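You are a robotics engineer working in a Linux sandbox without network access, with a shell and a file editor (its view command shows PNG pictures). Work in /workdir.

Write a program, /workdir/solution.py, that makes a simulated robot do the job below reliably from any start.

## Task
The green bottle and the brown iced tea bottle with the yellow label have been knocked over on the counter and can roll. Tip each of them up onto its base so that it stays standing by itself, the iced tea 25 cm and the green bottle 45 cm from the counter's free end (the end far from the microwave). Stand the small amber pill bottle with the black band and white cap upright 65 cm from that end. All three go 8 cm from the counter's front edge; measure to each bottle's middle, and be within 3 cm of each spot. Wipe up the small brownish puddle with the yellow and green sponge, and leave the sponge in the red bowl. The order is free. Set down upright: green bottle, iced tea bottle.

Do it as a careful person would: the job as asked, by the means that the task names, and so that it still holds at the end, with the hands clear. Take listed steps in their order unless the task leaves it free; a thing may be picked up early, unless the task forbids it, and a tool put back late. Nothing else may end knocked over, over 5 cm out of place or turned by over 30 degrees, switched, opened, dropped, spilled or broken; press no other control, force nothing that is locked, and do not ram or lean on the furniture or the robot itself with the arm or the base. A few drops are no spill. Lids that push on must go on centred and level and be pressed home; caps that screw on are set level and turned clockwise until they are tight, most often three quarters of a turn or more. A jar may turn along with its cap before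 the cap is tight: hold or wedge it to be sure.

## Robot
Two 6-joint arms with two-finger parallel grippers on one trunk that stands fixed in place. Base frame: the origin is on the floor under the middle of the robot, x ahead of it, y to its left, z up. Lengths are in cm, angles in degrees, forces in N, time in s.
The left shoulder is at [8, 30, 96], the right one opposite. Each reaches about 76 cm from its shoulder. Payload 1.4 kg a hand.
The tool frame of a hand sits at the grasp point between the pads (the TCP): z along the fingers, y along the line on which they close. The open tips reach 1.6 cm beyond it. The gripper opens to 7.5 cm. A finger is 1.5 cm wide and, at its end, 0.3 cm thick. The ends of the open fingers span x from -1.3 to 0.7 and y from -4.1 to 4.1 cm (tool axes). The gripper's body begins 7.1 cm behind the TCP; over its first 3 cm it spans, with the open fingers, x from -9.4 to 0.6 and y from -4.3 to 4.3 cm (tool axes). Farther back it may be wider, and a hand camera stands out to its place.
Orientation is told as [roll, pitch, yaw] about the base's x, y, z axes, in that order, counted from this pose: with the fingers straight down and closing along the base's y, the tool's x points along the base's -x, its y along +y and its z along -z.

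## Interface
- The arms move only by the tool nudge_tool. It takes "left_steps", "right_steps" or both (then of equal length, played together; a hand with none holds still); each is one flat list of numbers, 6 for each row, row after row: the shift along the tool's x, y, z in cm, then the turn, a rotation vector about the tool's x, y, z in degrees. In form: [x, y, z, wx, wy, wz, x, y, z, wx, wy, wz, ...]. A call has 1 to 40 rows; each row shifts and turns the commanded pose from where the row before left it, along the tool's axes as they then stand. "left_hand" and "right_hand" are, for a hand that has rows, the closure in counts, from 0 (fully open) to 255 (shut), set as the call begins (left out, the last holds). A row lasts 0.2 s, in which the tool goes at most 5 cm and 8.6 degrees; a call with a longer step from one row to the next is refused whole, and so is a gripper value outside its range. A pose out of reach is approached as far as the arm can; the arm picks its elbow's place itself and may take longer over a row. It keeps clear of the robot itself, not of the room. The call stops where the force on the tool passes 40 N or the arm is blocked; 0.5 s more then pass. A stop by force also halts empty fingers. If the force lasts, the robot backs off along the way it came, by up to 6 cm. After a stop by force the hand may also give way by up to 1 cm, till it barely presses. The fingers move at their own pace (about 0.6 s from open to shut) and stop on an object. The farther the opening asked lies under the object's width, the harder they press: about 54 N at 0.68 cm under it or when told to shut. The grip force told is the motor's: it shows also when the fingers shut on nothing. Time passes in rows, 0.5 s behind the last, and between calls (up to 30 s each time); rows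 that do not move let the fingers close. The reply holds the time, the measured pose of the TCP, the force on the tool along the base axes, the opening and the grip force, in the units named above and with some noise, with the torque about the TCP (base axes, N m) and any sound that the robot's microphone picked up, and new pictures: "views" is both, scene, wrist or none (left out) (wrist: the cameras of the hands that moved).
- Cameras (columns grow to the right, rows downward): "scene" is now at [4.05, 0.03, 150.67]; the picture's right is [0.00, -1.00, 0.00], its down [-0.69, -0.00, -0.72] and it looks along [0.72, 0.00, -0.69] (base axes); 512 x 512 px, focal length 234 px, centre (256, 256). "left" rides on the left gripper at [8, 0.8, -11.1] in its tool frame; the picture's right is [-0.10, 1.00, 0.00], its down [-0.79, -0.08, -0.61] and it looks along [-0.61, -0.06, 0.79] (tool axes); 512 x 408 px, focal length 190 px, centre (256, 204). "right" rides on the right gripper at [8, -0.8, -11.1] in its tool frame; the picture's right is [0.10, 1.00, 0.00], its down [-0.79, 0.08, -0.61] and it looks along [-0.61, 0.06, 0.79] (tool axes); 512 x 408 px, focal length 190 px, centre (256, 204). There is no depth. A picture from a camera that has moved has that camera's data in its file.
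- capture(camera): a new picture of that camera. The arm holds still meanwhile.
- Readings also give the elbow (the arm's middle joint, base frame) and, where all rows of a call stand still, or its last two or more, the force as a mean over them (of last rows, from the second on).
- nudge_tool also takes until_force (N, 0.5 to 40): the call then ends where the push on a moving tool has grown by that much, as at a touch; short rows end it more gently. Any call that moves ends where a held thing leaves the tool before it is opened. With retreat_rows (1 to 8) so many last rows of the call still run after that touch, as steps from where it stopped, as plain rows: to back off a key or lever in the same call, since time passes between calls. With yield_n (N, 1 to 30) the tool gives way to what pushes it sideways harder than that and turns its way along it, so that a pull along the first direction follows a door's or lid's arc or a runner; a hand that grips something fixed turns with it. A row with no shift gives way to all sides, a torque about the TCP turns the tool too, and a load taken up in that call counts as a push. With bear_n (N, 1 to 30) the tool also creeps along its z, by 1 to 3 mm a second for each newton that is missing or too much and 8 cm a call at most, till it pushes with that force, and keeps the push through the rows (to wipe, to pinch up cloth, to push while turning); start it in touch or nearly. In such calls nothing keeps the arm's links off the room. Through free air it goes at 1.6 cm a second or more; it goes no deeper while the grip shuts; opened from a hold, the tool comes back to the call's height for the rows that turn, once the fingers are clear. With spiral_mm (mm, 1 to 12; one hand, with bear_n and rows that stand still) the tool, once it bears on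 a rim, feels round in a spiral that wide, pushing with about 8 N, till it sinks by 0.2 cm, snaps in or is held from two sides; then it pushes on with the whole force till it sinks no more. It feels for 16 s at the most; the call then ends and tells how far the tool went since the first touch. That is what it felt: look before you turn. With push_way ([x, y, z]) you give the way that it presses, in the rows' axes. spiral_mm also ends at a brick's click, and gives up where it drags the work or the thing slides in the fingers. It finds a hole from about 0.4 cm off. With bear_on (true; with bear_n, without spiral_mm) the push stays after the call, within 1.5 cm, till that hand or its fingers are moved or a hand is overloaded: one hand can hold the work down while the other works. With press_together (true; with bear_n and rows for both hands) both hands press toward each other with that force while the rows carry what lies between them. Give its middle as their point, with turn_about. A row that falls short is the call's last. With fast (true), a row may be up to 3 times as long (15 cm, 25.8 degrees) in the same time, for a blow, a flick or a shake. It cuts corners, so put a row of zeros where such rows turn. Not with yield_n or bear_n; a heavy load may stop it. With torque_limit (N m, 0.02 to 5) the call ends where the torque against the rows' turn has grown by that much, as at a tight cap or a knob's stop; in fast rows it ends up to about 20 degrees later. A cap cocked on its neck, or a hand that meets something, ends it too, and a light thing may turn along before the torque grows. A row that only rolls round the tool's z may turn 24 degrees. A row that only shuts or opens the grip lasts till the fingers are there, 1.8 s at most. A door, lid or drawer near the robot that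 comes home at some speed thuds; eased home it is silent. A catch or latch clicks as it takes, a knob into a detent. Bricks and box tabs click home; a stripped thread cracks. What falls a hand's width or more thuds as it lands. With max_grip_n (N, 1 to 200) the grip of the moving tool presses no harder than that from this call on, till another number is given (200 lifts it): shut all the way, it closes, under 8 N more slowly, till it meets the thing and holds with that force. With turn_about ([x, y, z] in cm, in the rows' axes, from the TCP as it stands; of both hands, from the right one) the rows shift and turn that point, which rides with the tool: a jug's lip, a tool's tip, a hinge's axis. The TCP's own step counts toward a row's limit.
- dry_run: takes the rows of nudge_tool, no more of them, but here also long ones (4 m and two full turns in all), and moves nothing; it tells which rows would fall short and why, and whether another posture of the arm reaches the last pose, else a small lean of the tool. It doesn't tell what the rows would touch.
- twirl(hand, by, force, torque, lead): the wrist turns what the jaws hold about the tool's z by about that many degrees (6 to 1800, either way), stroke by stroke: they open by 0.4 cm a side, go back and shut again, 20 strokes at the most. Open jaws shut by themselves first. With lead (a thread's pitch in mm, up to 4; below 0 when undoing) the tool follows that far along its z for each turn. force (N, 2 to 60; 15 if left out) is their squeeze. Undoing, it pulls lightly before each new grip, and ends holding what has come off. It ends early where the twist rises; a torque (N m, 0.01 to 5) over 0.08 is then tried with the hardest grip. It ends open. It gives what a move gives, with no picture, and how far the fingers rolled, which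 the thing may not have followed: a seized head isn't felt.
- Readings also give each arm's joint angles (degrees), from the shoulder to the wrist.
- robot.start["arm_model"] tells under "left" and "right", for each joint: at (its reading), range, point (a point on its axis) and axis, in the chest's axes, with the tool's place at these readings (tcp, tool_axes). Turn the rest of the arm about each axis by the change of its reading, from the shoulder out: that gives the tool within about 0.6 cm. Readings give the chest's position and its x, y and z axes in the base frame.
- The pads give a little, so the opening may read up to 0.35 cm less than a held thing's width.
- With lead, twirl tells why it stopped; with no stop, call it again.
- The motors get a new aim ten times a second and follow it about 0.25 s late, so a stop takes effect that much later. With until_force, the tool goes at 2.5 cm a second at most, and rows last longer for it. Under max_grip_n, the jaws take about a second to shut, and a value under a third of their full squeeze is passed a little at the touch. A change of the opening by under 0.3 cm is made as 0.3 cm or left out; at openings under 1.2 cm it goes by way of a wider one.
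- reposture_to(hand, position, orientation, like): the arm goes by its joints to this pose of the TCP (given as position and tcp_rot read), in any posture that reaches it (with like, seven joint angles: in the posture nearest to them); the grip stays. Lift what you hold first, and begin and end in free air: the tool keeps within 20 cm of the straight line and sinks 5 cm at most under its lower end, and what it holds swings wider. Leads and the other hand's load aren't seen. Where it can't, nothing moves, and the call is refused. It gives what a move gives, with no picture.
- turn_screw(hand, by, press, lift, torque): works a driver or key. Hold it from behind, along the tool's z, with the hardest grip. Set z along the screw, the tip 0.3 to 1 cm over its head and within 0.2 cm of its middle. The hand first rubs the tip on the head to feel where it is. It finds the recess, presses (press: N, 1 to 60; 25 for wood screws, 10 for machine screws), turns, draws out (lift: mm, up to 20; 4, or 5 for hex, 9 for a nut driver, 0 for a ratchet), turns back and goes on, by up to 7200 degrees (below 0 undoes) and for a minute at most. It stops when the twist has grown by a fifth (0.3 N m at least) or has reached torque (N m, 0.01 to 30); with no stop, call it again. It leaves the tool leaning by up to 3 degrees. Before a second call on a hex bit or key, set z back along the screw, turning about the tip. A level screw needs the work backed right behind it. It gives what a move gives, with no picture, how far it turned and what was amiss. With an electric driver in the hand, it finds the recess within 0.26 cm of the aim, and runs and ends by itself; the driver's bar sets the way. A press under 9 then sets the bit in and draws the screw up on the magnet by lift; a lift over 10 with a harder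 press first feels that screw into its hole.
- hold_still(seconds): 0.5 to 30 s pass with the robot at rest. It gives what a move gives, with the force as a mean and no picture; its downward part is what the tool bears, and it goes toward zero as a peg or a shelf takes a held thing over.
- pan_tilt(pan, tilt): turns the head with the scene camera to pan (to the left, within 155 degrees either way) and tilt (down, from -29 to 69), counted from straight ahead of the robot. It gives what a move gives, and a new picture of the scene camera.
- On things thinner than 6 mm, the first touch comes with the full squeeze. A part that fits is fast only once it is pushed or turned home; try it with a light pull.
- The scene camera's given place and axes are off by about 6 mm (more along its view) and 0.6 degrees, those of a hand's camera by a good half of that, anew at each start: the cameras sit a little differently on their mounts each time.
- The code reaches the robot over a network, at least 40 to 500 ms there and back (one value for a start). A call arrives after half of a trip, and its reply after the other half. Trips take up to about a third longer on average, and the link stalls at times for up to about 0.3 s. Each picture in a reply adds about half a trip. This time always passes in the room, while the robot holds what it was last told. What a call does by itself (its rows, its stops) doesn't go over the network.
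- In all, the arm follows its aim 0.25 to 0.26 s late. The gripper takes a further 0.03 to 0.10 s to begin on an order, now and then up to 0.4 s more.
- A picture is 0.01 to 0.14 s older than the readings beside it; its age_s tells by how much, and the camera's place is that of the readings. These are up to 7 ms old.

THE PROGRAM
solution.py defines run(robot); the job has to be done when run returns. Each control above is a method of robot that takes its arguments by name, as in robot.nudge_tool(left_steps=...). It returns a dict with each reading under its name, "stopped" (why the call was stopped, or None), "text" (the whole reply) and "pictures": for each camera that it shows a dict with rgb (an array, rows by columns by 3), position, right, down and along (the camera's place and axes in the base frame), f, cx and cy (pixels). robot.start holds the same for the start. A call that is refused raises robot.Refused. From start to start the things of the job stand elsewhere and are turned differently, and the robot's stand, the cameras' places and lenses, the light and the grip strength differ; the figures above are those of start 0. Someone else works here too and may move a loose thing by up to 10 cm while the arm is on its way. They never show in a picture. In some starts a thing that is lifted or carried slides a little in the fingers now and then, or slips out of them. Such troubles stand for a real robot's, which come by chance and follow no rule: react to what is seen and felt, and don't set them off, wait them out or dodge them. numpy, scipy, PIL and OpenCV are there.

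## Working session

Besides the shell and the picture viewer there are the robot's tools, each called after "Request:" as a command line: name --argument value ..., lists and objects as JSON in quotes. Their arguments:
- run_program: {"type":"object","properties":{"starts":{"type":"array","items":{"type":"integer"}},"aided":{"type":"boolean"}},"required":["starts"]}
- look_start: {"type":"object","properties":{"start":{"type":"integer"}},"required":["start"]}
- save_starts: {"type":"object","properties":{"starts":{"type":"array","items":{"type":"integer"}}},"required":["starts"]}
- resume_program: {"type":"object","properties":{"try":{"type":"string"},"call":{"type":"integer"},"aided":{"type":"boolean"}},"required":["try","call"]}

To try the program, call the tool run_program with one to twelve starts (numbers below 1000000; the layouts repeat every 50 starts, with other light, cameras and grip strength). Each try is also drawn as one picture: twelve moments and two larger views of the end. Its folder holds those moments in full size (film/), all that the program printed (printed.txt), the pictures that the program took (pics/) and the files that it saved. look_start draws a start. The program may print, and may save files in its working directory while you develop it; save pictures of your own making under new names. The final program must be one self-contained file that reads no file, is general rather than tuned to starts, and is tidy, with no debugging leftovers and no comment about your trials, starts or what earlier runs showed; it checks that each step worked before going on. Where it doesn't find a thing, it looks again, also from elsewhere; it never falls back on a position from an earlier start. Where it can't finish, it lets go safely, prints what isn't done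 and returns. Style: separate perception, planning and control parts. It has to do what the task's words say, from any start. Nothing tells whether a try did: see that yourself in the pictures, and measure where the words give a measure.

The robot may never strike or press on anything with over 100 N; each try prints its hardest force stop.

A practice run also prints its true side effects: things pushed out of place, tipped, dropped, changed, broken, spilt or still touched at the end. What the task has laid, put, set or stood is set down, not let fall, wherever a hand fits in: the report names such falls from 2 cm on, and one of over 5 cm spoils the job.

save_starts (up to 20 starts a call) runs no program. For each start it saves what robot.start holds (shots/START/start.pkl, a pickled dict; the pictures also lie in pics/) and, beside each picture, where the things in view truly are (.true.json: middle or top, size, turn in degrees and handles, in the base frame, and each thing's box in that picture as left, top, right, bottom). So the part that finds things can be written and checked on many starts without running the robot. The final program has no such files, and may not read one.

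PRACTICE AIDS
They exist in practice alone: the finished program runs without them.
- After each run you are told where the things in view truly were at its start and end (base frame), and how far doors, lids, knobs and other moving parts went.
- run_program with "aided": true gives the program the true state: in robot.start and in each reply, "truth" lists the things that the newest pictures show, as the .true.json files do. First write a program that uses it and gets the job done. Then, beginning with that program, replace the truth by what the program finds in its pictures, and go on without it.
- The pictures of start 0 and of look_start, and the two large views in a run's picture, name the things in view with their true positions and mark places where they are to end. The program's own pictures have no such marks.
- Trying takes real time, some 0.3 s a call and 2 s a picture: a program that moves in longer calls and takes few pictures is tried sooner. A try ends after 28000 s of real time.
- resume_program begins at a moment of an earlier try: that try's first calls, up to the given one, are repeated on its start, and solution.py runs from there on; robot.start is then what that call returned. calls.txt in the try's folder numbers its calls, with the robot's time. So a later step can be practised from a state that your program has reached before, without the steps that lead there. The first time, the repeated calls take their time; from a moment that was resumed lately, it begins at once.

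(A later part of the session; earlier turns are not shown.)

```bash
cd /workdir; cat parts/40_plan.py
```

```text
# ======================================================================================
# Planning
# ======================================================================================

PARKED = np.array([-80.0, -25.0, 90.0, 55.0, 90.0, 0.0])
CAMERA = frame(turn("zy", [90, -37.6]), [8.0, 0.0, -11.1])
TRUNK = Thing(Kind("trunk", (), ((0, 160, None, 9.0),)), frame())
ROOM = 2.0          # wanted between the robot and anything else
AMPLE_ROOM = 4.5    # between it and loose things, where that can be had
JOINT_ROOM = 12.0   # wanted between a joint and its limit
USABLE = 0.25       # the least share of either that will do
LIFT = 3.0


class Trouble(Exception):
    """A step cannot be planned, or did not go as planned."""


class Space:
    """The room that an arm has. Its fingers may come close to the counter and to `near`."""

    def __init__(self, arm, counter, obstacles, near=(), opening=FULL_OPENING, load=None):
        self.arm, self.load = arm, load
        self.obstacles, self.near = [counter, TRUNK, *near, *obstacles], [counter, *near]
        self.loose = np.arange(len(self.obstacles)) >= 2 + len(near)
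        groups = arm.hand_spheres(opening)
        if load is not None:
            groups.append(placed(load.pose, load.kind.spheres))
        self.hand = np.vstack(groups)
        self.fingers = len(groups[0]) + len(groups[1])

    def gaps(self, joints):
        """For each obstacle, the distance of each of the arm's spheres from it."""
        links = np.concatenate(self.arm.link_spheres(joints), -2)[..., 2:, :] + [0, 0, 0, 0.5]
        spheres = np.concatenate([placed(self.arm.pose(joints), self.hand), links], -2)
        for obstacle in self.obstacles:
            yield obstacle, obstacle.distance(spheres[..., :3]) - spheres[..., 3]

    def clearances(self, joints):
        return np.stack([gap.min(-1) for _, gap in self.gaps(joints)], -1)

    def rate(self, poses):
        """From 1 (ample room) down, for each row of tool poses that belong together."""
        joints = self.arm.joints(poses)
        rating = np.minimum(self.arm.margin(joints).min(-1) / JOINT_ROOM, 1)
        reached = rating > USABLE
        if reached.any():
            for (obstacle, gap), loose in zip(self.gaps(joints[reached]), self.loose):
                if any(obstacle is other for other in self.near):
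                    gap[..., :self.fingers] *= 5
                room = gap.min((-1, -2))
                share = np.interp(room, (0, ROOM, AMPLE_ROOM), (0, 0.7 if loose else 1, 1))
                rating[reached] = np.minimum(rating[reached], share)
        return rating

    def route(self, start, goal):
        """Joint angles along a free way that passes loose things widely if it can."""
        for room in (AMPLE_ROOM, ROOM):
            path = self.way(start, goal, np.where(self.loose, room, ROOM))
            if path is not None:
                return path
        raise Trouble(f"the {self.arm.side} arm finds no free way")

    def way(self, start, goal, wanted):
        """A way with the wanted clearances, or None; a load is kept low if it can be."""
        ends = np.stack([start, goal])
        at_ends = self.clearances(ends) - 0.2
        joint_room = min(6.0, self.arm.margin(ends).min() - 0.5)

        def free(path):
            room = (at_ends + 0.06 * joint_distance(path[:, None], ends)[..., None]).min(1)
            clear = self.clearances(path) > np.minimum(room, wanted)
            return (self.arm.margin(path) > joint_room) & clear.all(-1)

        direct = joint_line(start, goal)
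        for path in ([self.level(direct)] if self.load else []) + [direct]:
            if free(path).all():
                return path
        stops = connect(start, goal, free)
        return stops and joint_line(*shorten(stops, free))

    def level(self, path):
        """The same way, with the load's lowest point passing evenly from end to end."""
        poses = self.arm.pose(path)
        lowest = transform(poses @ self.load.pose, self.load.kind.outline)[..., 2].min(-1)
        poses[:, 2, 3] += np.linspace(lowest[0], lowest[-1], len(path)) - lowest
        return self.arm.joints(poses)


def joint_distance(a, b):
    return np.linalg.norm((a - b) * [1, 1, 1, 0.6, 0.5, 0.3], axis=-1)


def joint_line(*stops):
    return np.vstack([np.linspace(a, b, int(joint_distance(a, b) / 1.5) + 2)
                      for a, b in zip(stops, stops[1:])])


def connect(start, goal, free):
    """Stops of a free way in joint space, from two random trees that grow toward each other."""
    random = np.random.default_rng(0)
    trees = [[start]], [[goal]]

    def grow(tree, target, steps):
        branch = min(tree, key=lambda branch: joint_distance(branch[-1], target))
        path = joint_line(branch[-1], target)[:steps]
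        count = np.argmin(np.append(free(path), False))
        if count > 1:
            tree.append(branch + [path[count - 1]])
        return tree[-1], count == len(path)

    for attempt in range(600):
        near = start + random.random() * (goal - start) + random.normal(0, 35, 6)
        branch, _ = grow(trees[attempt % 2], near - [0, 15, 10, 0, 0, 0], 16)
        other, met = grow(trees[1 - attempt % 2], branch[-1], None)
        if met:
            return (branch + other[-2::-1])[::(-1) ** attempt]
    return None


def shorten(stops, free):
    random = np.random.default_rng(0)
    for _ in range(60):
        i, j = sorted(random.random(2) * (len(stops) - 1))
        a, b = (stops[int(t)] + t % 1 * (stops[int(t) + 1] - stops[int(t)]) for t in (i, j))
        if int(i) < int(j) and free(joint_line(a, b)).all():
            stops = stops[:int(i) + 1] + [a, b] + stops[int(j) + 1:]
    return stops


# ---- grips, and the sites where things are taken and put -----------------------------------

def hover(tool, tall):
    """Where the open hand waits before it takes a thing, and goes after letting go."""
    closing, ahead = tool[..., :3, 1], tool[..., :3, 2] * [1, 1, 0]
    offset = 4 * UP - 7 * unit(ahead) if tall else 7.5 * UP - 2.5 * ahead
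    return shifted(tool, offset - closing * (offset * closing).sum(-1, keepdims=True))


def counter_in_sight(counter, tool):
    """From 0 to 1: whether the hand's camera sees enough marble to tell where it is."""
    camera = tool @ CAMERA
    pixels = np.array(list(product(np.linspace(-0.9, 0.9, 7), np.linspace(-0.9, 0.3, 5), [1])))
    rays = unit(pixels @ np.swapaxes(camera[..., :3, :3], -1, -2))
    fall = np.maximum(-rays[..., 2], 1e-3)
    reach = (camera[..., 2:3, 3] - COUNTER_TOP) / fall
    inside = counter.inset(camera[..., None, :3, 3] + rays * reach[..., None]) > 1.5
    return np.minimum((inside * (fall > 0.3) * np.clip(reach, 0, 35) ** 2 / fall).sum(-1) / 12000, 1)


def way_out(arm, world, tool):
    """The pose to which an open hand best backs off from whatever lies between its fingers."""
    ends = np.array([shifted(backed(tool, back), rise * UP) for back, rise in product((7, 4, 1), (5, 8, 2))])
    joints = arm.joints(ends)
    room = Space(arm, world.counter, world.others()).clearances(joints).min(-1)
    rating = np.minimum(arm.margin(joints) / JOINT_ROOM, np.nan_to_num(room) / ROOM)
    return ends[np.minimum(rating, 0.5).argmax()]


@cache
def grips(kind):
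    """Poses that a thing can have in the tool's frame, and what speaks against each."""
    along, offsets, depth, best = (([1, 0, 0], (-3, -2, -1, 0, 1, 2, 3), 0.0, 35) if kind is SPONGE
                                   else (UP, (-1.5, 0, 1.5), 0.4, 57))
    spheres = np.vstack(Arm("left").hand_spheres(FULL_OPENING)[2:])
    found = []
    for slant, offset in product(range(-120, 121, 5), offsets):
        tool = frame(turn("y", -slant) @ FINGERS_DOWN, kind.hold * UP + offset * np.array(along))
        grip = np.linalg.inv(backed(tool, -depth))
        room = (Thing(kind, grip).distance(spheres[:, :3]) - spheres[:, 3]).min()
        if room > 0.7:
            found.append((grip, 0.06 * abs(offset) + 0.005 * abs(abs(slant) - best)
                          + 0.4 * max(ROOM - room, 0)))
    return found


def spins(step):
    """Turns of a thing about its own axis."""
    return frame(spin(np.arange(0, 360, step)[:, None] * UP))


@dataclass
class Site:
    """Alternatives for a thing, each one pose or a run of poses, and their costs."""

    kind: Kind
    poses: np.ndarray
    costs: np.ndarray
    opening: float = FULL_OPENING
    bowl: Thing = None

    @property
    def tall(self):
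        return Thing(self.kind, self.poses[0, 0]).tall

    def only(self, keep):
        return replace(self, poses=self.poses[keep], costs=self.costs[keep])

    def clear_of(self, things, room):
        spheres = placed(self.poses, self.kind.spheres)
        keep = np.ones(len(self.poses), bool)
        for thing in things:
            keep &= (thing.distance(spheres[..., :3]) - spheres[..., 3]).min((1, 2)) > room
        return self.only(keep)

    def above(self, tool):
        """From where the hand lowers the thing."""
        if self.bowl:
            rise = np.clip(COUNTER_TOP + 11.5 - tool[..., 2, 3:], 3.0, 6.5)
            return shifted(tool, rise * UP - 2.5 * tool[..., :3, 2] * [1, 1, 0])
        return shifted(tool, LIFT * UP)

    def rate(self, arm, world, grip):
        """The tool's poses and a score for each alternative; -inf where it will not do."""
        tools = self.poses @ np.linalg.inv(grip)
        near = [self.bowl] if self.bowl else []
        space = Space(arm, world.counter, world.others(self.kind, *(t.kind for t in near)), near,
                      self.opening)
        away = [] if self.bowl else [hover(tools[:, -1:], self.tall)]
        poses = np.concatenate([tools, self.above(tools[:, :1]), *away], 1)
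        rating, lean = space.rate(poses), np.abs(tools[:, 0, 2, 1])
        usable = (rating > USABLE) & (lean < 0.45)
        rating[usable] -= 0.6 * (1 - counter_in_sight(world.counter, poses[usable, -1]))
        return tools, np.where(usable, rating - self.costs - lean, -np.inf)

    def best(self, arm, world, grip, like=None):
        """The tool's poses and the score of the best alternative, or of one like a given pose."""
        if not len(self.poses):
            return None, -np.inf
        tools, scores = self.rate(arm, world, grip)
        if like is not None:
            scores = scores - 2 * np.maximum(np.linalg.norm(tools[:, 0, :3, :3] - like[:3, :3], axis=(1, 2)) - 0.1, 0)
        return tools[scores.argmax()], scores.max()

    def worth(self, arm, world, grip):
        """The best score. The bowl, near the end of the reach, may be farther than it looks."""
        score = self.best(arm, world, grip)[1]
        if not self.bowl or not np.isfinite(score):
            return score
        shift = frame(position=1.7 * unit((self.bowl.middle - arm.base) * [1, 1, 0]))
        farther = replace(self, poses=shift @ self.poses, bowl=self.bowl.moved(shift))
        return 0.7 * score + 0.3 * max(farther.best(arm, world, grip)[1], -4)


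def site_of(thing):
    """A resting thing, in all the poses that the closing fingers will take alike."""
    if thing.kind is not SPONGE:
        poses = thing.pose @ spins(10 if thing.tall else 12)
        return Site(thing.kind, poses[:, None], np.zeros(len(poses)))
    angles = np.array(list(product((0, 180), (-10, 0, 10), (-10, -5, 0, 5, 10))), float)
    height = transform(thing.pose, SPONGE.outline)[:, 2].max() - SPONGE.height + SPONGE.hold
    grip_point = frame(turn("z", bearing(thing.pose[:3, 0])), [*thing.middle[:2], height])
    poses = grip_point @ frame(turn("zxz", angles)) @ frame(position=-SPONGE.hold * UP)
    return Site(SPONGE, poses[:, None], 0.006 * angles[:, 2] ** 2)


def toppling_way(world):
    """Where to push a sponge that stands on its edge: onto its foam, if there is room for that."""
    sponge = world.things[SPONGE]

    def room(way):
        place = sponge.middle + 5 * way
        return min(6, world.counter.inset(place), *(t.distance(place) for t in world.others(SPONGE)))

    return max(-sponge.axis, sponge.axis, key=room)


def upright_on_spot(world, kind):
    poses = standing(kind, world.counter.spot(kind)).pose @ spins(6)
    return Site(kind, poses[:, None], np.zeros(len(poses))).clear_of(world.others(kind), 1.0)


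def into_bowl(arms, world):
    """Ways for the sponge to lie in the bowl or to hang just over that; low and level is best."""
    bowl, poses, costs = world.things[BOWL], [], []
    for arm, short, swing, pitch, height in product(
            arms, (0, 0.8, 1.6, 2.4), (-16, 0, 16), (-24, -16, -8, 0, 8, 16, 24), (3.7, 4.3, 4.9, 5.5, 6.2, 7.0, 8.0)):
        outward = bearing(bowl.middle - arm.base)
        centre = bowl.pose[:3, 3] - short * heading(outward) + height * UP
        poses.append(backed(frame(turn("yz", [-pitch, outward + swing]), centre), SPONGE.height / 2))
        costs.append(0.15 * short + 0.006 * abs(pitch) + 0.3 * (height - 3.7))
    poses = (np.array(poses)[:, None] @ spins(180)).reshape(-1, 1, 4, 4)
    hollow = Thing(replace(BOWL, tubes=[(*tube[:3], 20.0) for tube in BOWL.tubes]), bowl.pose)
    return Site(SPONGE, poses, np.repeat(costs, 2), SPONGE.width + 0.6, bowl).clear_of([hollow], 0.0)


def across_puddle(world):
    """The two ends of each of the sponge's strokes that together cover the puddle."""
    def span(values, inset):
        half = max(np.ptp(values) / 2 - inset, 0.5)
        return (values.min() + values.max()) / 2 + np.array([-half, half])

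    lanes = int(np.hypot(*np.ptp(world.puddle[:, :2], axis=0)) / 3.5) + 1
    runs, costs = [], []
    for yaw, inset in product(range(0, 360, 12), (-1.5, 0.5, 2.5)):
        rotation, ends = turn("z", yaw), []
        along, across, _ = (world.puddle @ rotation).T
        for lane in np.linspace(*span(across, 1.2), max(lanes, 2)):
            beside = np.abs(across - lane)
            stroke = span(along[beside < beside.min() + 2.5], inset)
            ends += [(end, lane, COUNTER_TOP) for end in stroke]
        runs.append(frame(rotation, ends @ rotation.T))
        costs.append(0.1 * (inset + 1.5))
    return Site(SPONGE, np.array(runs), np.array(costs), SPONGE.width).clear_of(world.others(SPONGE), 1.5)


def free_places(world, thing, upright):
    """Where a thing may rest for a while, and how many poses belong to each place."""
    kind, tall = thing.kind, upright and thing.kind in BOTTLES
    rest = standing if upright or kind is SPONGE else lying
    yaws = [0] if tall else range(0, 180, 20) if kind is SPONGE else range(0, 360, 30)
    depths = (7.5, 11, 16, 22) if kind is SPONGE else (15, 21, 27)
    poses = np.array([rest(kind, world.counter.point(depth, from_end), yaw).pose
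                      for depth, from_end, yaw in product(depths, range(20, 106, 5), yaws)])
    spots = [standing(other, world.counter.spot(other)) for other in BOTTLES if other is not kind]
    wet = [] if world.puddle is None else [cylinder(world.puddle.mean(0), 7, 3)]
    site = Site(kind, poses[:, None], 0.004 * level_distance(poses[:, :3, 3], thing.middle))
    site = site.clear_of(world.others(kind) + spots + wet, 4.0)
    alike = spins(20 if tall else 180)
    return Site(kind, (site.poses @ alike).reshape(-1, 1, 4, 4), site.costs.repeat(len(alike))), len(alike)


def stopover(arms, world, thing, target):
    """Free places, the best of which let a thing be taken anew and brought to a target."""
    site, alike = free_places(world, thing, thing.upright)
    onward = np.full(len(site.poses), -2.0)
    for arm, (grip, cost) in product(arms, grips(thing.kind)):
        score = target.worth(arm, world, grip) - cost
        if len(onward) and np.isfinite(score):
            onward = np.maximum(onward, site.rate(arm, world, grip)[1] + score + 2)
    onward = onward.reshape(-1, alike).max(1).repeat(alike)
    return replace(site, costs=site.costs + np.max(onward, initial=0) - onward)


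def target_of(arms, world, kind):
    """Where a thing has to go next."""
    if kind in BOTTLES:
        return upright_on_spot(world, kind)
    return into_bowl(arms, world) if world.puddle is None else across_puddle(world)


def open_tasks(world):
    """The things that still have to be handled, and why."""
    tasks = {kind: f"the {kind.name} does not stand on its spot"
             for kind in BOTTLES if not world.on_spot(kind)}
    if world.puddle is not None:
        tasks[SPONGE] = "the puddle is not wiped up, and the sponge is not put away"
    elif not world.sponge_in_bowl:
        tasks[SPONGE] = "the sponge is not in the bowl"
    return tasks


@dataclass
class Grasp:
    arm: Arm
    grip: np.ndarray
    tool: np.ndarray
    score: float


def best_grasp(arms, world, thing, target, like=None):
    """The grasp that best serves both for taking a thing and for its target, or None.
    An earlier choice, `like`, is kept to unless another is clearly better."""
    source, options = site_of(thing), []
    for arm, (grip, cost) in product(arms, grips(thing.kind)):
        tools, score = source.best(arm, world, grip, like and like.tool)
        if np.isfinite(score):
            change = 0.2 if like and grip is not like.grip else 0.0
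            options.append(Grasp(arm, grip, tools[0], score - cost - change))
    best = None
    for grasp in sorted(options, key=lambda grasp: -grasp.score):
        if best and grasp.score + 1 <= best.score:
            break
        score = grasp.score + target.worth(grasp.arm, world, grasp.grip)
        if score > (best.score if best else -np.inf):
            best = replace(grasp, score=score)
    return best


def next_move(arms, world, kinds):
    """A kind of thing, a grasp, and a stopover if no thing can go straight to its target."""
    for direct, kind in product((True, False), kinds):
        if kind not in world.things or (kind is SPONGE and BOWL not in world.things):
            continue
        thing, target = world.things[kind], target_of(arms, world, kind)
        detour = None if direct else stopover(arms, world, thing, target)
        grasp = best_grasp(arms, world, thing, detour or target)
        if grasp:
            return kind, grasp, detour
    return None
```

```bash
cd /workdir; cat parts/50_control.py parts/60_job.py; cat dev/spy.py
```

```text
# ======================================================================================
# Control
# ======================================================================================

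STILL = np.zeros((1, 6))
SLOW, LADEN, BRISK = 1.2, 1.5, 2.5    # paces, in cm a row


class Hand:
    """One arm: follows tool paths and gives its newest readings."""

    def __init__(self, rig, side):
        self.rig, self.side, self.arm = rig, side, Arm(side)
        self.mount = self.grey = self.load = self.likeness = None

    def reading(self, name):
        return self.rig.reply[f"{self.side}_{name}"]

    @property
    def read_pose(self):
        return frame(turn("xyz", self.reading("tcp_rot")) @ FINGERS_DOWN, self.reading("position"))

    @property
    def pose(self):
        return self.arm.corrected(self.read_pose, self.read_pose, 1)

    @property
    def joints(self):
        return np.delete(self.reading("joint angles"), 2)

    @property
    def width(self):
        return self.reading("grip_width")

    @property
    def spheres(self):
        return [placed(self.pose, group) for group in self.arm.hand_spheres(self.width)]

    @property
    def held(self):
        return [self.load.moved(self.pose)] if self.load else []

    def holds(self, kind):
        least = 2.0 if kind is SPONGE else kind.width - 1.0
        return least < self.width < kind.width + 0.8

    def nudge(self, rows, **options):
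        steps = [float(value) for value in np.ravel(rows)]
        self.rig.reply = self.rig.robot.nudge_tool(**{f"{self.side}_steps": steps}, **options)
        if self.load and not self.holds(self.load.kind):
            raise Trouble(f"the {self.load.kind.name} has slipped from the fingers")
        if self.rig.reply["stopped"]:
            raise Trouble(f"the {self.side} arm was stopped: {self.rig.reply['stopped']}")
        return self.rig.reply

    def run(self, path, pace, **options):
        """Go along poses as the arm reads them, at about `pace` cm a row."""
        rows = paced_rows(path, pace)
        for first in range(0, len(rows), 40):
            if "out of reach" in self.nudge(rows[first:first + 40], **options)["text"]:
                return

    def calibrate(self):
        """Find the camera's pose on the hand, whose open fingers must be before the wall."""
        picture = self.nudge(STILL, views="wrist")["pictures"][self.side]
        self.mount = find_mount(picture, np.linalg.inv(self.read_pose) @ camera_pose(picture))

    def follow(self, joints):
        self.run(self.arm.forward(joints)[0], LADEN if self.load else BRISK)
        if joint_distance(self.joints, joints[-1]) > 12:
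            raise Trouble(f"the {self.side} arm did not arrive")

    def move(self, target, **options):
        """Go straight from where the hand is toward a pose; gives the path."""
        path = self.arm.as_read(line(self.pose, target))
        self.run(path, SLOW, **options)
        return path

    def settle(self, target, tolerance=0.25):
        """Go straight to a pose and take out what the soft joints leave over.
        If something holds the hand back, the extra push is taken off again."""
        paths = []
        while len(paths) < 4 and not close(self.pose, target, tolerance, 6 * tolerance):
            paths.append(self.move(target))
        if not close(self.pose, target, tolerance + 0.7, 8):
            for path in paths[:0:-1]:
                self.run(path[::-1], SLOW)
            raise Trouble(f"the {self.side} hand did not arrive")

    def rise(self, height):
        """Go straight up, however much the arm sags or was bearing down."""
        goal = self.pose[2, 3] + height
        for _ in range(8):
            if self.pose[2, 3] > goal - 0.7:
                return
            self.move(shifted(self.pose, (goal - self.pose[2, 3]) * UP))
        raise Trouble(f"the {self.side} hand does not come up")

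    def bearing_down(self, force):
        return {"bear_n": force, "push_way": [float(v) for v in -self.pose[2, :3]]}

    def touch_down(self, force):
        """Lower the hand till what it holds rests on something."""
        for _ in range(4):
            height = self.pose[2, 3]
            self.nudge(STILL.repeat(6, 0), **self.bearing_down(force))
            if height - self.pose[2, 3] < 0.3:
                return

    def grip(self, opening, force=200, **options):
        closure = int(round(255 * (1 - min(opening / FULL_OPENING, 1))))
        self.nudge(STILL.repeat(5, 0), max_grip_n=force, **{f"{self.side}_hand": closure}, **options)


def paced_rows(path, pace):
    """Evenly paced steps along a dense path that start and end gently."""
    def steps(poses):
        step = np.linalg.inv(poses[:-1]) @ poses[1:]
        return np.hstack([step[:, :3, 3], twist_of(step[:, :3, :3])])

    fine = steps(path)
    size = np.maximum(np.linalg.norm(fine[:, :3], axis=1), np.linalg.norm(fine[:, 3:], axis=1) / 2.4)
    along = np.concatenate([[0], np.cumsum(size + 1e-6)])
    count = int(along[-1] / pace) + (3 if along[-1] > pace else 1)
    speed = np.minimum(1, np.minimum(np.arange(count) + 1, count - np.arange(count)) / 3)
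    marks = np.interp(np.concatenate([[0], np.cumsum(speed)]) / speed.sum() * along[-1],
                      along, np.arange(len(path)))
    index = np.minimum(marks.astype(int), len(fine) - 1)
    part = fine[index] * (marks - index)[:, None]
    return steps(path[index] @ frame(spin(part[:, 3:]), part[:, :3]))


class Rig:
    """The robot, with its two hands and three cameras."""

    def __init__(self, robot):
        self.robot, self.reply, self.pan = robot, robot.start, None
        self.hands = {side: Hand(self, side) for side in SIDES}

    def turn_head(self, pan, tilt):
        self.reply, self.pan = self.robot.pan_tilt(pan=float(pan), tilt=float(tilt)), pan

    def scene_view(self, counter=None):
        picture = self.reply["pictures"]["scene"]
        parts = [group for hand in self.hands.values()
                 for group in hand.spheres + hand.arm.link_spheres(hand.joints)]
        return View(picture, camera_pose(picture), parts, counter)

    def wrist_view(self, hand, counter):
        view = View(self.reply["pictures"][hand.side], hand.pose @ hand.mount, hand.spheres[:-1],
                    counter, hand.grey)
        hand.grey = view.grey
        return view

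# ======================================================================================
# The job
# ======================================================================================

GRIP_FORCE = {TEA: 45, GREEN: 40, PILLS: 30, SPONGE: 12}
HEAD_TILT = 45.0
LOOKOUT = np.array([0.0, -5.0, 55.0, 80.0, 90.0, -60.0])
FACING_WALL = np.array([-15.0, -25.0, 90.0, 50.0, 90.0, 0.0])
CLOSE_BY = 3.3      # over a grasp, where the fingertips are about to pass the thing
WIPING_LAG = 2.0    # by so much the soft arm trails when it drags the sponge
MOST_MOVES = 16
FAILED_FITS = (ValueError, IndexError, cv2.error)    # what a useless picture may raise


class Job:
    """Looks, handles one thing, takes the arms away and looks again, until nothing is left."""

    def __init__(self, robot):
        self.rig = Rig(robot)
        self.hands = self.rig.hands
        self.arms = [hand.arm for hand in self.hands.values()]
        self.troubles = (Trouble, robot.Refused, *FAILED_FITS)
        self.world, self.pan, self.puddle_seen = None, None, False

    # ---- looking ---------------------------------------------------------------------------

    def face_counter(self):
        """Turn the head so that it sees the counter's corner and the stretch in use."""
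        for _ in range(2):
            for turned in (0, -15, 15, -35, 35):
                self.rig.turn_head((self.pan or 0) + turned, HEAD_TILT)
                counter = find_counter(self.rig.scene_view())
                if counter:
                    break
            else:
                raise Trouble("the counter's edges are not in sight")
            if self.pan is not None:
                return counter
            self.pan = bearing(counter.point(40, 55))

    def survey(self):
        """Find everything anew; what is missing is sought from other points of view."""
        counter = self.face_counter()
        world = self.world = World(self.rig.scene_view(counter), counter, {}, [])
        note("counter", counter.pose[:3, 3], self.pan)
        for view in self.points_of_view():
            world.things = find_things(view, counter, world.things)
            if view is world.view:
                world.clutter = find_clutter(view, counter, world.others())
            if world.puddle is None:
                world.puddle = find_puddle(view, counter, world.others())
            self.puddle_seen |= world.puddle is not None
            shot(view, world.others())
            note("puddle", None if world.puddle is None else (len(world.puddle) / 9, *counter.local(world.puddle.mean(0))))
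            if len(world.things) == len(KINDS) and self.puddle_seen:
                return

    def points_of_view(self):
        """The scene view; then views with the head turned; then each hand's from above."""
        yield self.world.view
        pan = self.rig.pan
        for turned in (-30, 30):
            self.rig.turn_head(pan + turned, HEAD_TILT)
            view = self.rig.scene_view(self.world.counter)
            self.rig.turn_head(pan, HEAD_TILT)
            yield view
        for hand in self.hands.values():
            self.travel(hand, LOOKOUT)
            view, _ = self.look(hand)
            self.travel(hand, PARKED)
            yield view

    def look(self, hand):
        """A wrist view and a scene view; the first also tells where the hand really is."""
        world = self.world
        hand.nudge(STILL, views="both")
        wrist = self.rig.wrist_view(hand, world.counter)
        tool = locate_hand(wrist, hand.pose, world.view, world.counter, world.others() + hand.held)
        note("look", hand.side, hand.joints, None if tool is None else pose_gap(tool, hand.pose))
        if tool is not None:
            hand.arm.learn(hand.joints, tool)
        wrist.pose = hand.pose @ hand.mount
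        return wrist, self.rig.scene_view(world.counter)

    def update(self, hand, watched=None):
        """Place the load, a watched thing, and whatever else is seen to have been moved."""
        wrist, scene = self.look(hand)
        if hand.load:
            hand.load = hand.likeness.follow(wrist, hand.pose, hand.load)
        for kind, thing in self.world.things.items():
            others = self.world.others(kind) + hand.held
            if kind is watched:
                thing = find_again([wrist, scene], thing, others)
            elif not self.world.sponge_in_bowl and is_gone(scene, thing, others):
                thing = find_again([scene, wrist], thing, others)
            if thing is None:
                raise Trouble(f"the {kind.name} is no longer where it was")
            if thing is not self.world.things[kind]: note("  moved", kind.name, thing.middle - self.world.things[kind].middle, angle_between(thing.axis, self.world.things[kind].axis))
            self.world.things[kind] = thing
        shot(wrist, self.world.others() + hand.held)
        shot(scene, self.world.others() + hand.held)

    # ---- handling --------------------------------------------------------------------------

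    def travel(self, hand, joints):
        space = Space(hand.arm, self.world.counter, self.world.others(), (), hand.width, hand.load)
        hand.follow(space.route(hand.joints, joints))

    def aim(self, hand, kind, grasp, target):
        """Look at a thing from near by, and fit the grasp to what is seen."""
        self.update(hand, kind)
        grasp = best_grasp([hand.arm], self.world, self.world.things[kind], target, grasp)
        if grasp is None:
            raise Trouble(f"the {hand.side} hand cannot take the {kind.name} where it is now")
        note("aim", grasp.score, grasp.tool[:3, 3], grasp.tool[:3, 2])
        return grasp

    def reach(self, hand, kind, grasp, target):
        """Bring the open fingers round a thing; the grasp that they are then in."""
        for _ in range(5):
            tall = self.world.things[kind].tall
            self.travel(hand, hand.arm.joints(hover(grasp.tool, tall)))
            grasp = self.aim(hand, kind, grasp, target)
            if tall != self.world.things[kind].tall or not close(hand.pose, hover(grasp.tool, tall), 3, 8):
                continue
            hand.settle(hover(grasp.tool, tall), 0.3 if tall else 0.6)
            if not tall:
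                hand.settle(shifted(grasp.tool, CLOSE_BY * UP), 0.4 if kind is SPONGE else 0.25)
            if kind is SPONGE and (hand.pose @ hand.mount)[2, 3] > COUNTER_TOP + 6:
                grasp = self.aim(hand, kind, grasp, target)
                if not close(hand.pose, shifted(grasp.tool, CLOSE_BY * UP), 2, 8):
                    continue
                hand.settle(shifted(grasp.tool, CLOSE_BY * UP), 0.2)
            hand.move(grasp.tool)
            hand.settle(grasp.tool, 0.3)
            return grasp
        raise Trouble(f"the {hand.side} hand does not come to rest over the {kind.name}")

    def take(self, hand, kind, grasp, target):
        """Grip a thing so that it can go to its target, and lift it."""
        note("grasp", kind.name, hand.side, grasp.score, grasp.tool[:3, 3], grasp.tool[:3, 2])
        grasp = self.reach(hand, kind, grasp, target)
        hand.grip(0, GRIP_FORCE[kind], views="wrist")
        note("gripped", hand.width, hand.pose[:3, 3] - grasp.tool[:3, 3])
        if not hand.holds(kind) or hand.width < SPONGE.height - 0.15:
            raise Trouble(f"the fingers have missed the {kind.name}")
        del self.world.things[kind]
        miss = (np.linalg.inv(hand.pose) @ grasp.tool)[:3, 3]
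        hand.load = gripped = Thing(kind, shifted(grasp.grip, miss * [1, 0, 1]))
        hand.likeness = Likeness(self.rig.wrist_view(hand, self.world.counter), *hand.held)
        hand.rise(LIFT)
        self.update(hand)
        if not hand.likeness.recognised or not close(hand.load.pose, gripped.pose, 1.5, 12):
            raise Trouble(f"the {kind.name} has slid in the fingers")

    def carry(self, hand, target):
        """Bring the load just over a target, given as a function; the tool's poses there."""
        like = None
        for _ in range(6):
            site = target()
            tools, score = site.best(hand.arm, self.world, hand.load.pose, like)
            if not np.isfinite(score):
                raise Trouble(f"the {hand.load.kind.name} cannot get to its place in this grip")
            note("carry", score, tools[0][:3, 3], tools[0][:3, 2])
            if like is not None and close(hand.pose, site.above(tools[0]), 3, 10):
                hand.settle(site.above(tools[0]), 0.4)
                return site, tools
            like = tools[0]
            self.travel(hand, hand.arm.joints(site.above(like)))
            self.update(hand, site.bowl and BOWL)
        raise Trouble(f"the {hand.load.kind.name} does not come to rest over its place")

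    def put(self, hand, target):
        """Set the load down, let go, and draw the hand back."""
        for _ in range(3):
            site, (tool,) = self.carry(hand, target)
            if site.bowl:
                hand.settle(tool, 0.4)
                break
            hand.move(shifted(tool, 0.5 * UP))
            hand.settle(shifted(tool, (hand.pose - tool)[2, 3] * UP), 0.4)
            hand.touch_down(4)
            note("down", hand.pose[:3, 3] - tool[:3, 3], hand.width)
            if site.tall:
                self.update(hand)
            if not site.tall or angle_between(hand.held[0].axis, UP) < 7:
                break
            hand.rise(LIFT)
        (thing,), hand.load = hand.held, None
        self.world.things[thing.kind] = thing
        hand.grip(site.opening)
        away = site.above(hand.pose) if site.bowl else hover(hand.pose, thing.tall)
        if site.opening < FULL_OPENING:
            hand.settle(shifted(hand.pose, 0.3 * (away - hand.pose)[:3, 3]), 0.7)
            hand.grip(FULL_OPENING)
        hand.settle(away, 1.0)

    def wipe(self, hand):
        """The sponge is only ever pulled: pushed, the slanting fingers would dig in."""
        _, tools = self.carry(hand, lambda: across_puddle(self.world))
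        for ends in tools.reshape(-1, 2, 4, 4):
            near, far = sorted(ends, key=lambda tool: tool[:3, 3] @ tool[:3, 2])
            hand.settle(shifted(far, 1.5 * UP), 0.6)
            hand.touch_down(3)
            note("down", hand.pose[:3, 3] - far[:3, 3], hand.width)
            stroke = near[:3, 3] - far[:3, 3]
            hand.move(shifted(hand.pose, stroke + WIPING_LAG * unit(stroke)), **hand.bearing_down(3))
            note("wiped", hand.pose[:3, 3] - near[:3, 3], hand.width, np.linalg.norm(stroke), hand.reading("wrist_force"))
            hand.rise(LIFT)

    def topple(self, hand, grasp, target):
        """Lay a sponge that stands on its edge flat, by a push of the open fingers round it."""
        tool = self.reach(hand, SPONGE, grasp, target).tool
        hand.move(shifted(tool, 6.5 * toppling_way(self.world)))
        hand.settle(hover(hand.pose, False), 1.0)

    def handle(self, hand, kind, grasp, detour):
        """Bring a thing to its target or to a stopover. After wiping, the sponge is laid aside,
        so that the counter can be checked and the sponge be gripped anew for the bowl."""
        world = self.world
        target = detour or target_of(self.arms, world, kind)
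        if world.things[kind].on_edge:
            return self.topple(hand, grasp, target)
        self.take(hand, kind, grasp, target)
        if not detour and kind is SPONGE and world.puddle is not None:
            self.wipe(hand)
            detour = stopover(self.arms, world, hand.held[0], into_bowl(self.arms, world))
        self.put(hand, lambda: detour or target_of(self.arms, world, kind))

    # ---- when something has gone wrong -------------------------------------------------------

    def set_aside(self, hand):
        """Put the load on a free place, standing if that can be done."""
        thing = hand.held[0]
        for upright in (True, False) if thing.kind in BOTTLES else (True,):
            site, _ = free_places(self.world, thing, upright)
            if np.isfinite(site.best(hand.arm, self.world, hand.load.pose)[1]):
                return self.put(hand, lambda: site)
        raise Trouble(f"there is no free place for the {thing.kind.name}")

    def let_go(self, hand):
        """Open the hand where it is, with any load lowered first, and back off."""
        if hand.load and hand.holds(hand.load.kind):
            hand.touch_down(4)
        for thing in hand.held:
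            self.world.clutter += [cylinder(thing.middle, 12, thing.kind.width),
                                   cylinder(thing.middle, 3, thing.kind.height * thing.tall + 1)]
        hand.load = None
        hand.grip(FULL_OPENING)
        hand.settle(way_out(hand.arm, self.world, hand.pose), 1.0)

    def clear_away(self, hand):
        """Get a hand empty and parked, by the gentlest way that works."""
        for attempt in range(4):
            try:
                if attempt == 0 and hand.load and hand.holds(hand.load.kind) and hand.likeness.recognised:
                    self.set_aside(hand)
                elif joint_distance(hand.joints, PARKED) > 10:
                    self.let_go(hand)
                return self.travel(hand, PARKED)
            except self.troubles as trouble:
                print(f"While clearing away: {trouble}")

    # ---- the whole ---------------------------------------------------------------------------

    def work(self):
        for hand in self.hands.values():
            hand.follow(joint_line(hand.joints, FACING_WALL))
            hand.calibrate()
            hand.follow(joint_line(hand.joints, PARKED))
        self.survey()
        failures = dict.fromkeys(KINDS, 0)
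        for _ in range(MOST_MOVES):
            move = next_move(self.arms, self.world, sorted(open_tasks(self.world), key=failures.get))
            if move is None:
                return
            kind, grasp, detour = move
            hand = self.hands[grasp.arm.side]
            try:
                self.handle(hand, kind, grasp, detour)
                self.travel(hand, PARKED)
            except self.troubles as trouble:
                print(f"Starting over with the {kind.name}: {trouble}")
                failures[kind] += 1
                self.clear_away(hand)
            self.survey()

    def report(self):
        undone = list(open_tasks(self.world).values()) if self.world else ["the whole job"]
        if self.world and not self.puddle_seen:
            undone.append("no puddle was found, so none was wiped up")
        print("Not done: " + "; ".join(undone) if undone else "The job is done.")


def run(robot):
    job = Job(robot)
    try:
        job.work()
    except job.troubles as trouble:
        print(f"Stopping: {trouble}")
        for hand in job.hands.values() if job.world else ():
            job.clear_away(hand)
    job.report()


# ---- development only ----
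import pickle, traceback, time as _time
np.set_printoptions(precision=2, suppress=True, linewidth=200)
_LOG, _N = [], [0]
_NOTES = None
def note(*a):
    print(f"[{len(_LOG)}]", *[("%.2f" % x if isinstance(x, (float, np.floating)) else np.round(x, 2) if isinstance(x, tuple) else x) for x in a], file=_NOTES, flush=True)
def shot(view, things):
    im = np.clip(view.rgb * 80, 0, 255); im[..., 2] += 50 * (1 - view.free); im = np.clip(im, 0, 255).astype('u1')
    for t in things:
        for c, p in t.kind.parts:
            o = view.outline(transform(t.pose, p))
            cv2.polylines(im, [(np.clip(o, -3000, 3000) * 16).astype('i4')], True, (255, 0, 255), 1, cv2.LINE_AA, 4)
    cv2.imwrite('fit_%03d_%d.png' % (len(_LOG), _N[0]), im[..., ::-1]); _N[0] += 1
class _Spy:
    def __init__(self, robot):
        self._r, self.start, self.Refused = robot, robot.start, robot.Refused
        self._t = open('calls_full.txt', 'w')
    def __getattr__(self, name):
        def call(**k):
            r = getattr(self._r, name)(**k)
            _LOG.append((name, k, r))
            s = 'left' if 'left_steps' in k else 'right'
            self._t.write(f"[{len(_LOG)}] {name} {({a: (len(b) // 6 if 'steps' in a else b) for a, b in k.items()})} t={r.get('time')} p={r.get(s + '_position')} F={r.get(s + '_wrist_force')} w={r.get(s + '_grip_width')} g={r.get(s + '_grip_force')} stop={r.get('stopped')} | {r['text'][:r['text'].find('time')][:300]!r}\n"); self._t.flush()
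            if r.get('stopped') or 'sound' in r: note('  reply:', r.get('stopped'), r.get('sound'))
            return r
        return call
_run = run
_print = print
def print(*a, **k):
    if 'file' not in k: _print(f'[{len(_LOG)}] ###', *a, file=_NOTES, flush=True)
    _print(*a, **k)
def run(robot):
    global _NOTES
    _NOTES = open('notes.txt', 'w')
    try:
        _run(_Spy(robot))
    except Exception:
        traceback.print_exc(file=__import__('sys').stdout)
    finally:
        pickle.dump((robot.start, _LOG), open('log.pkl', 'wb'))
```

```bash
cd /workdir; for r in runs/016* runs/017*; do n=$(grep -c " look " $r/notes.txt); m=$(grep " look " $r/notes.txt | grep -c None); echo "$r $n none=$m restarts=$(grep -c 'Starting over' $r/notes.txt) calls=$(wc -l < $r/calls_full.txt) t=$(tail -1 $r/calls_full.txt | grep -o 't=[0-9.]*')"; done; grep -H " look " runs/016*/notes.txt runs/017*/notes.txt | grep None
```

```text
runs/016_start223 21 none=1 restarts=0 calls=175 t=t=456.9
runs/016_start224 21 none=0 restarts=0 calls=168 t=t=502.8
runs/016_start225 22 none=2 restarts=1 calls=192 t=t=528.3
runs/016_start226 21 none=3 restarts=0 calls=162 t=t=418.2
runs/016_start227 21 none=0 restarts=0 calls=169 t=t=489.9
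runs/016_start228 4 none=0 restarts=0 calls=33 t=t=112.8
runs/016_start229 21 none=2 restarts=0 calls=167 t=t=419.4
runs/016_start230 25 none=5 restarts=2 calls=171 t=t=568.8
runs/016_start231 21 none=2 restarts=0 calls=172 t=t=440.0
runs/016_start233 82 none=6 restarts=11 calls=461 t=t=1277.2
runs/016_start235 21 none=2 restarts=0 calls=173 t=t=459.4
runs/016_start236 22 none=2 restarts=0 calls=161 t=t=414.7
runs/017_start237 23 none=3 restarts=0 calls=169 t=t=438.1
runs/017_start238 20 none=4 restarts=0 calls=156 t=t=444.0
runs/017_start240 20 none=2 restarts=0 calls=168 t=t=440.1
runs/017_start242 28 none=6 restarts=3 calls=207 t=t=542.0
runs/017_start243 20 none=0 restarts=0 calls=175 t=t=437.9
runs/017_start244 23 none=0 restarts=1 calls=173 t=t=478.3
runs/017_start245 22 none=3 restarts=0 calls=162 t=t=455.8
runs/017_start246 20 none=3 restarts=0 calls=147 t=t=394.9
runs/017_start247 27 none=10 restarts=4 calls=220 t=t=646.9
runs/017_start248 21 none=0 restarts=0 calls=148 t=t=445.1
runs/017_start249 22 none=4 restarts=1 calls=181 t=t=518.3
runs/017_start278 21 none=3 restarts=0 calls=156 t=t=424.9
runs/016_start223/notes.txt:[71] look left [ 49.4 -17.2 129.3  11.9 130.7  27.9] None
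runs/016_start225/notes.txt:[147] look left [-35.6  -4.  121.4  12.8  67.2 -19.5] None
runs/016_start225/notes.txt:[152] look left [-35.2  -3.9 121.7  13.4  68.5 -17.9] None
runs/016_start226/notes.txt:[92] look left [-26.5   2.7 104.7  62.3  50.9 -75.1] None
runs/016_start226/notes.txt:[145] look left [-25.4 -11.3 125.4  17.2  69.6 -18.1] None
runs/016_start226/notes.txt:[150] look left [-25.3 -10.6 125.   17.6  69.7 -17.2] None
runs/016_start229/notes.txt:[154] look left [-38.4   1.1 113.7  23.4  63.2 -27.6] None
runs/016_start229/notes.txt:[156] look left [ -2.   43.   47.1  28.5  72.8 -12.1] None
runs/016_start230/notes.txt:[75] look left [ 30.9 -25.8 135.9  12.3 115.8  15.8] None
runs/016_start230/notes.txt:[138] look left [ -7.9 -32.5 149.8  -1.1 101.1   2.8] None
runs/016_start230/notes.txt:[146] look left [ -7.2 -32.7 150.1  -1.5 102.3   3.2] None
runs/016_start230/notes.txt:[154] look left [ -7.6 -32.4 149.6  -1.5 101.6   3.1] None
runs/016_start230/notes.txt:[160] look left [ -7.1 -31.6 148.6   0.5 103.7   4. ] None
runs/016_start231/notes.txt:[90] look left [ 18.8 -13.6 123.4  32.5 113.   27.8] None
runs/016_start231/notes.txt:[153] look left [-27.2  -7.4 125.2  10.7  64.5 -18.6] None
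runs/016_start233/notes.txt:[219] look left [  4.9  35.4  61.6  55.   58.8 -50.1] None
runs/016_start233/notes.txt:[279] look left [  2.5  34.1  63.6  55.4  57.4 -52.8] None
runs/016_start233/notes.txt:[307] look left [  2.4  33.   65.9  54.7  57.  -53. ] None
runs/016_start233/notes.txt:[390] look left [  2.1  34.1  62.5  57.8  56.3 -55.1] None
runs/016_start233/notes.txt:[418] look left [  4.7  33.7  64.2  53.1  59.1 -48.9] None
runs/016_start233/notes.txt:[422] look left [  5.3  37.1  59.   57.8  60.1 -50.6] None
runs/016_start235/notes.txt:[153] look left [ 11.3 -14.9 135.3   5.8 115.6  20.1] None
runs/016_start235/notes.txt:[161] look left [ 12.9 -14.2 133.9   9.  119.3  23.2] None
runs/016_start236/notes.txt:[142] look left [-42.6  -2.8 119.3  15.3  55.9 -34.7] None
runs/016_start236/notes.txt:[147] look left [-42.5  -2.5 119.5  16.   56.6 -33.7] None
runs/017_start237/notes.txt:[71] look left [ 55.7  21.4  88.5  24.9 137.2  34.8] None
runs/017_start237/notes.txt:[141] look right [ 65.1  26.1  84.8  19.7 151.4  40.3] None
runs/017_start237/notes.txt:[159] look right [20.6 51.5 44.4  9.4 90.2  4.1] None
runs/017_start238/notes.txt:[82] look left [-31.3   6.8 101.9  60.8  44.8 -73.4] None
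runs/017_start238/notes.txt:[89] look left [-31.2   6.8 103.   60.2  45.2 -72.5] None
runs/017_start238/notes.txt:[145] look left [ -0.6 -15.2 133.1   9.2 103.1  10.6] None
runs/017_start238/notes.txt:[147] look left [ 3.3 50.  43.9 15.5 89.4  1.8] None
runs/017_start240/notes.txt:[157] look left [-37.7  -3.7 121.5  13.5  60.4 -22.7] None
runs/017_start240/notes.txt:[159] look left [-2.8 51.  41.1 16.3 89.6  0. ] None
runs/017_start242/notes.txt:[127] look left [-37.2 -23.3 142.4 -11.8  55.8 -12.8] None
runs/017_start242/notes.txt:[134] look left [-32.1 -12.6 146.8 -26.   61.2 -10.5] None
runs/017_start242/notes.txt:[172] look left [-38.8 -24.4 142.7  -9.9  53.2 -13.7] None
runs/017_start242/notes.txt:[179] look left [-33.5 -14.1 147.1 -24.1  58.6 -11.6] None
runs/017_start242/notes.txt:[196] look left [-31.  -10.2 130.8   4.5  63.4 -19.9] None
runs/017_start242/notes.txt:[198] look left [ 5.6 50.7 46.8  5.9 90.2 -3. ] None
runs/017_start245/notes.txt:[70] look left [ 32.1  -9.5 125.    8.8 117.   15.1] None
runs/017_start245/notes.txt:[87] look left [-11.    7.3 101.1  70.9  49.4 -83.9] None
runs/017_start245/notes.txt:[145] look left [-34.9   7.5 106.5  24.6  62.7 -27. ] None
runs/017_start246/notes.txt:[70] look left [ 46.8   0.4 114.5  10.5 129.5  30.9] None
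runs/017_start246/notes.txt:[85] look left [ 28.8  10.8  96.2  56.6 128.   67.9] None
runs/017_start246/notes.txt:[136] look left [ -3.9 -22.2 136.8  10.4  86.    0.2] None
runs/017_start247/notes.txt:[52] look left [ 36.4  19.9  80.8  24.2 120.6  20. ] None
runs/017_start247/notes.txt:[59] look left [  7.1 -25.7 122.9  40.  105.   16.1] None
runs/017_start247/notes.txt:[64] look left [  2.2 -29.5 135.5  29.9  98.3   8.3] None
runs/017_start247/notes.txt:[75] look right [-51.3 -30.5 138.5  -1.6  42.8 -13.7] None
runs/017_start247/notes.txt:[85] look right [-39.9 -17.8 125.8   5.6  51.3 -10.1] None
runs/017_start247/notes.txt:[87] look right [-41.5 -18.6 131.7  -4.9  49.2 -11.8] None
runs/017_start247/notes.txt:[91] look right [-41.5 -16.9 138.6 -16.1  49.  -12.8] None
runs/017_start247/notes.txt:[97] look left [ 36.7  19.7  81.1  24.5 120.8  20.1] None
runs/017_start247/notes.txt:[181] look left [  0.8 -17.2 141.   -1.6  88.3   0.8] None
runs/017_start247/notes.txt:[183] look left [11.8 52.6 38.4 22.5 67.5 -7. ] None
runs/017_start249/notes.txt:[75] look left [ 57.7  18.5  90.7  21.2 136.3  33.4] None
runs/017_start249/notes.txt:[92] look left [ 42.   19.7  86.6  63.2 133.8  73.8] None
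runs/017_start249/notes.txt:[141] look right [ 63.5  22.   85.8  22.2 144.   41. ] None
runs/017_start249/notes.txt:[171] look right [16.6 53.7 39.  13.  85.5  6.9] None
runs/017_start278/notes.txt:[74] look left [ 29.9 -32.9 140.6   8.3 114.1  15. ] None
runs/017_start278/notes.txt:[139] look left [-39.  -17.3 129.2  21.4  60.2 -28.9] None
runs/017_start278/notes.txt:[144] look left [-38.8 -16.5 128.1  23.2  60.4 -28.7] None
```

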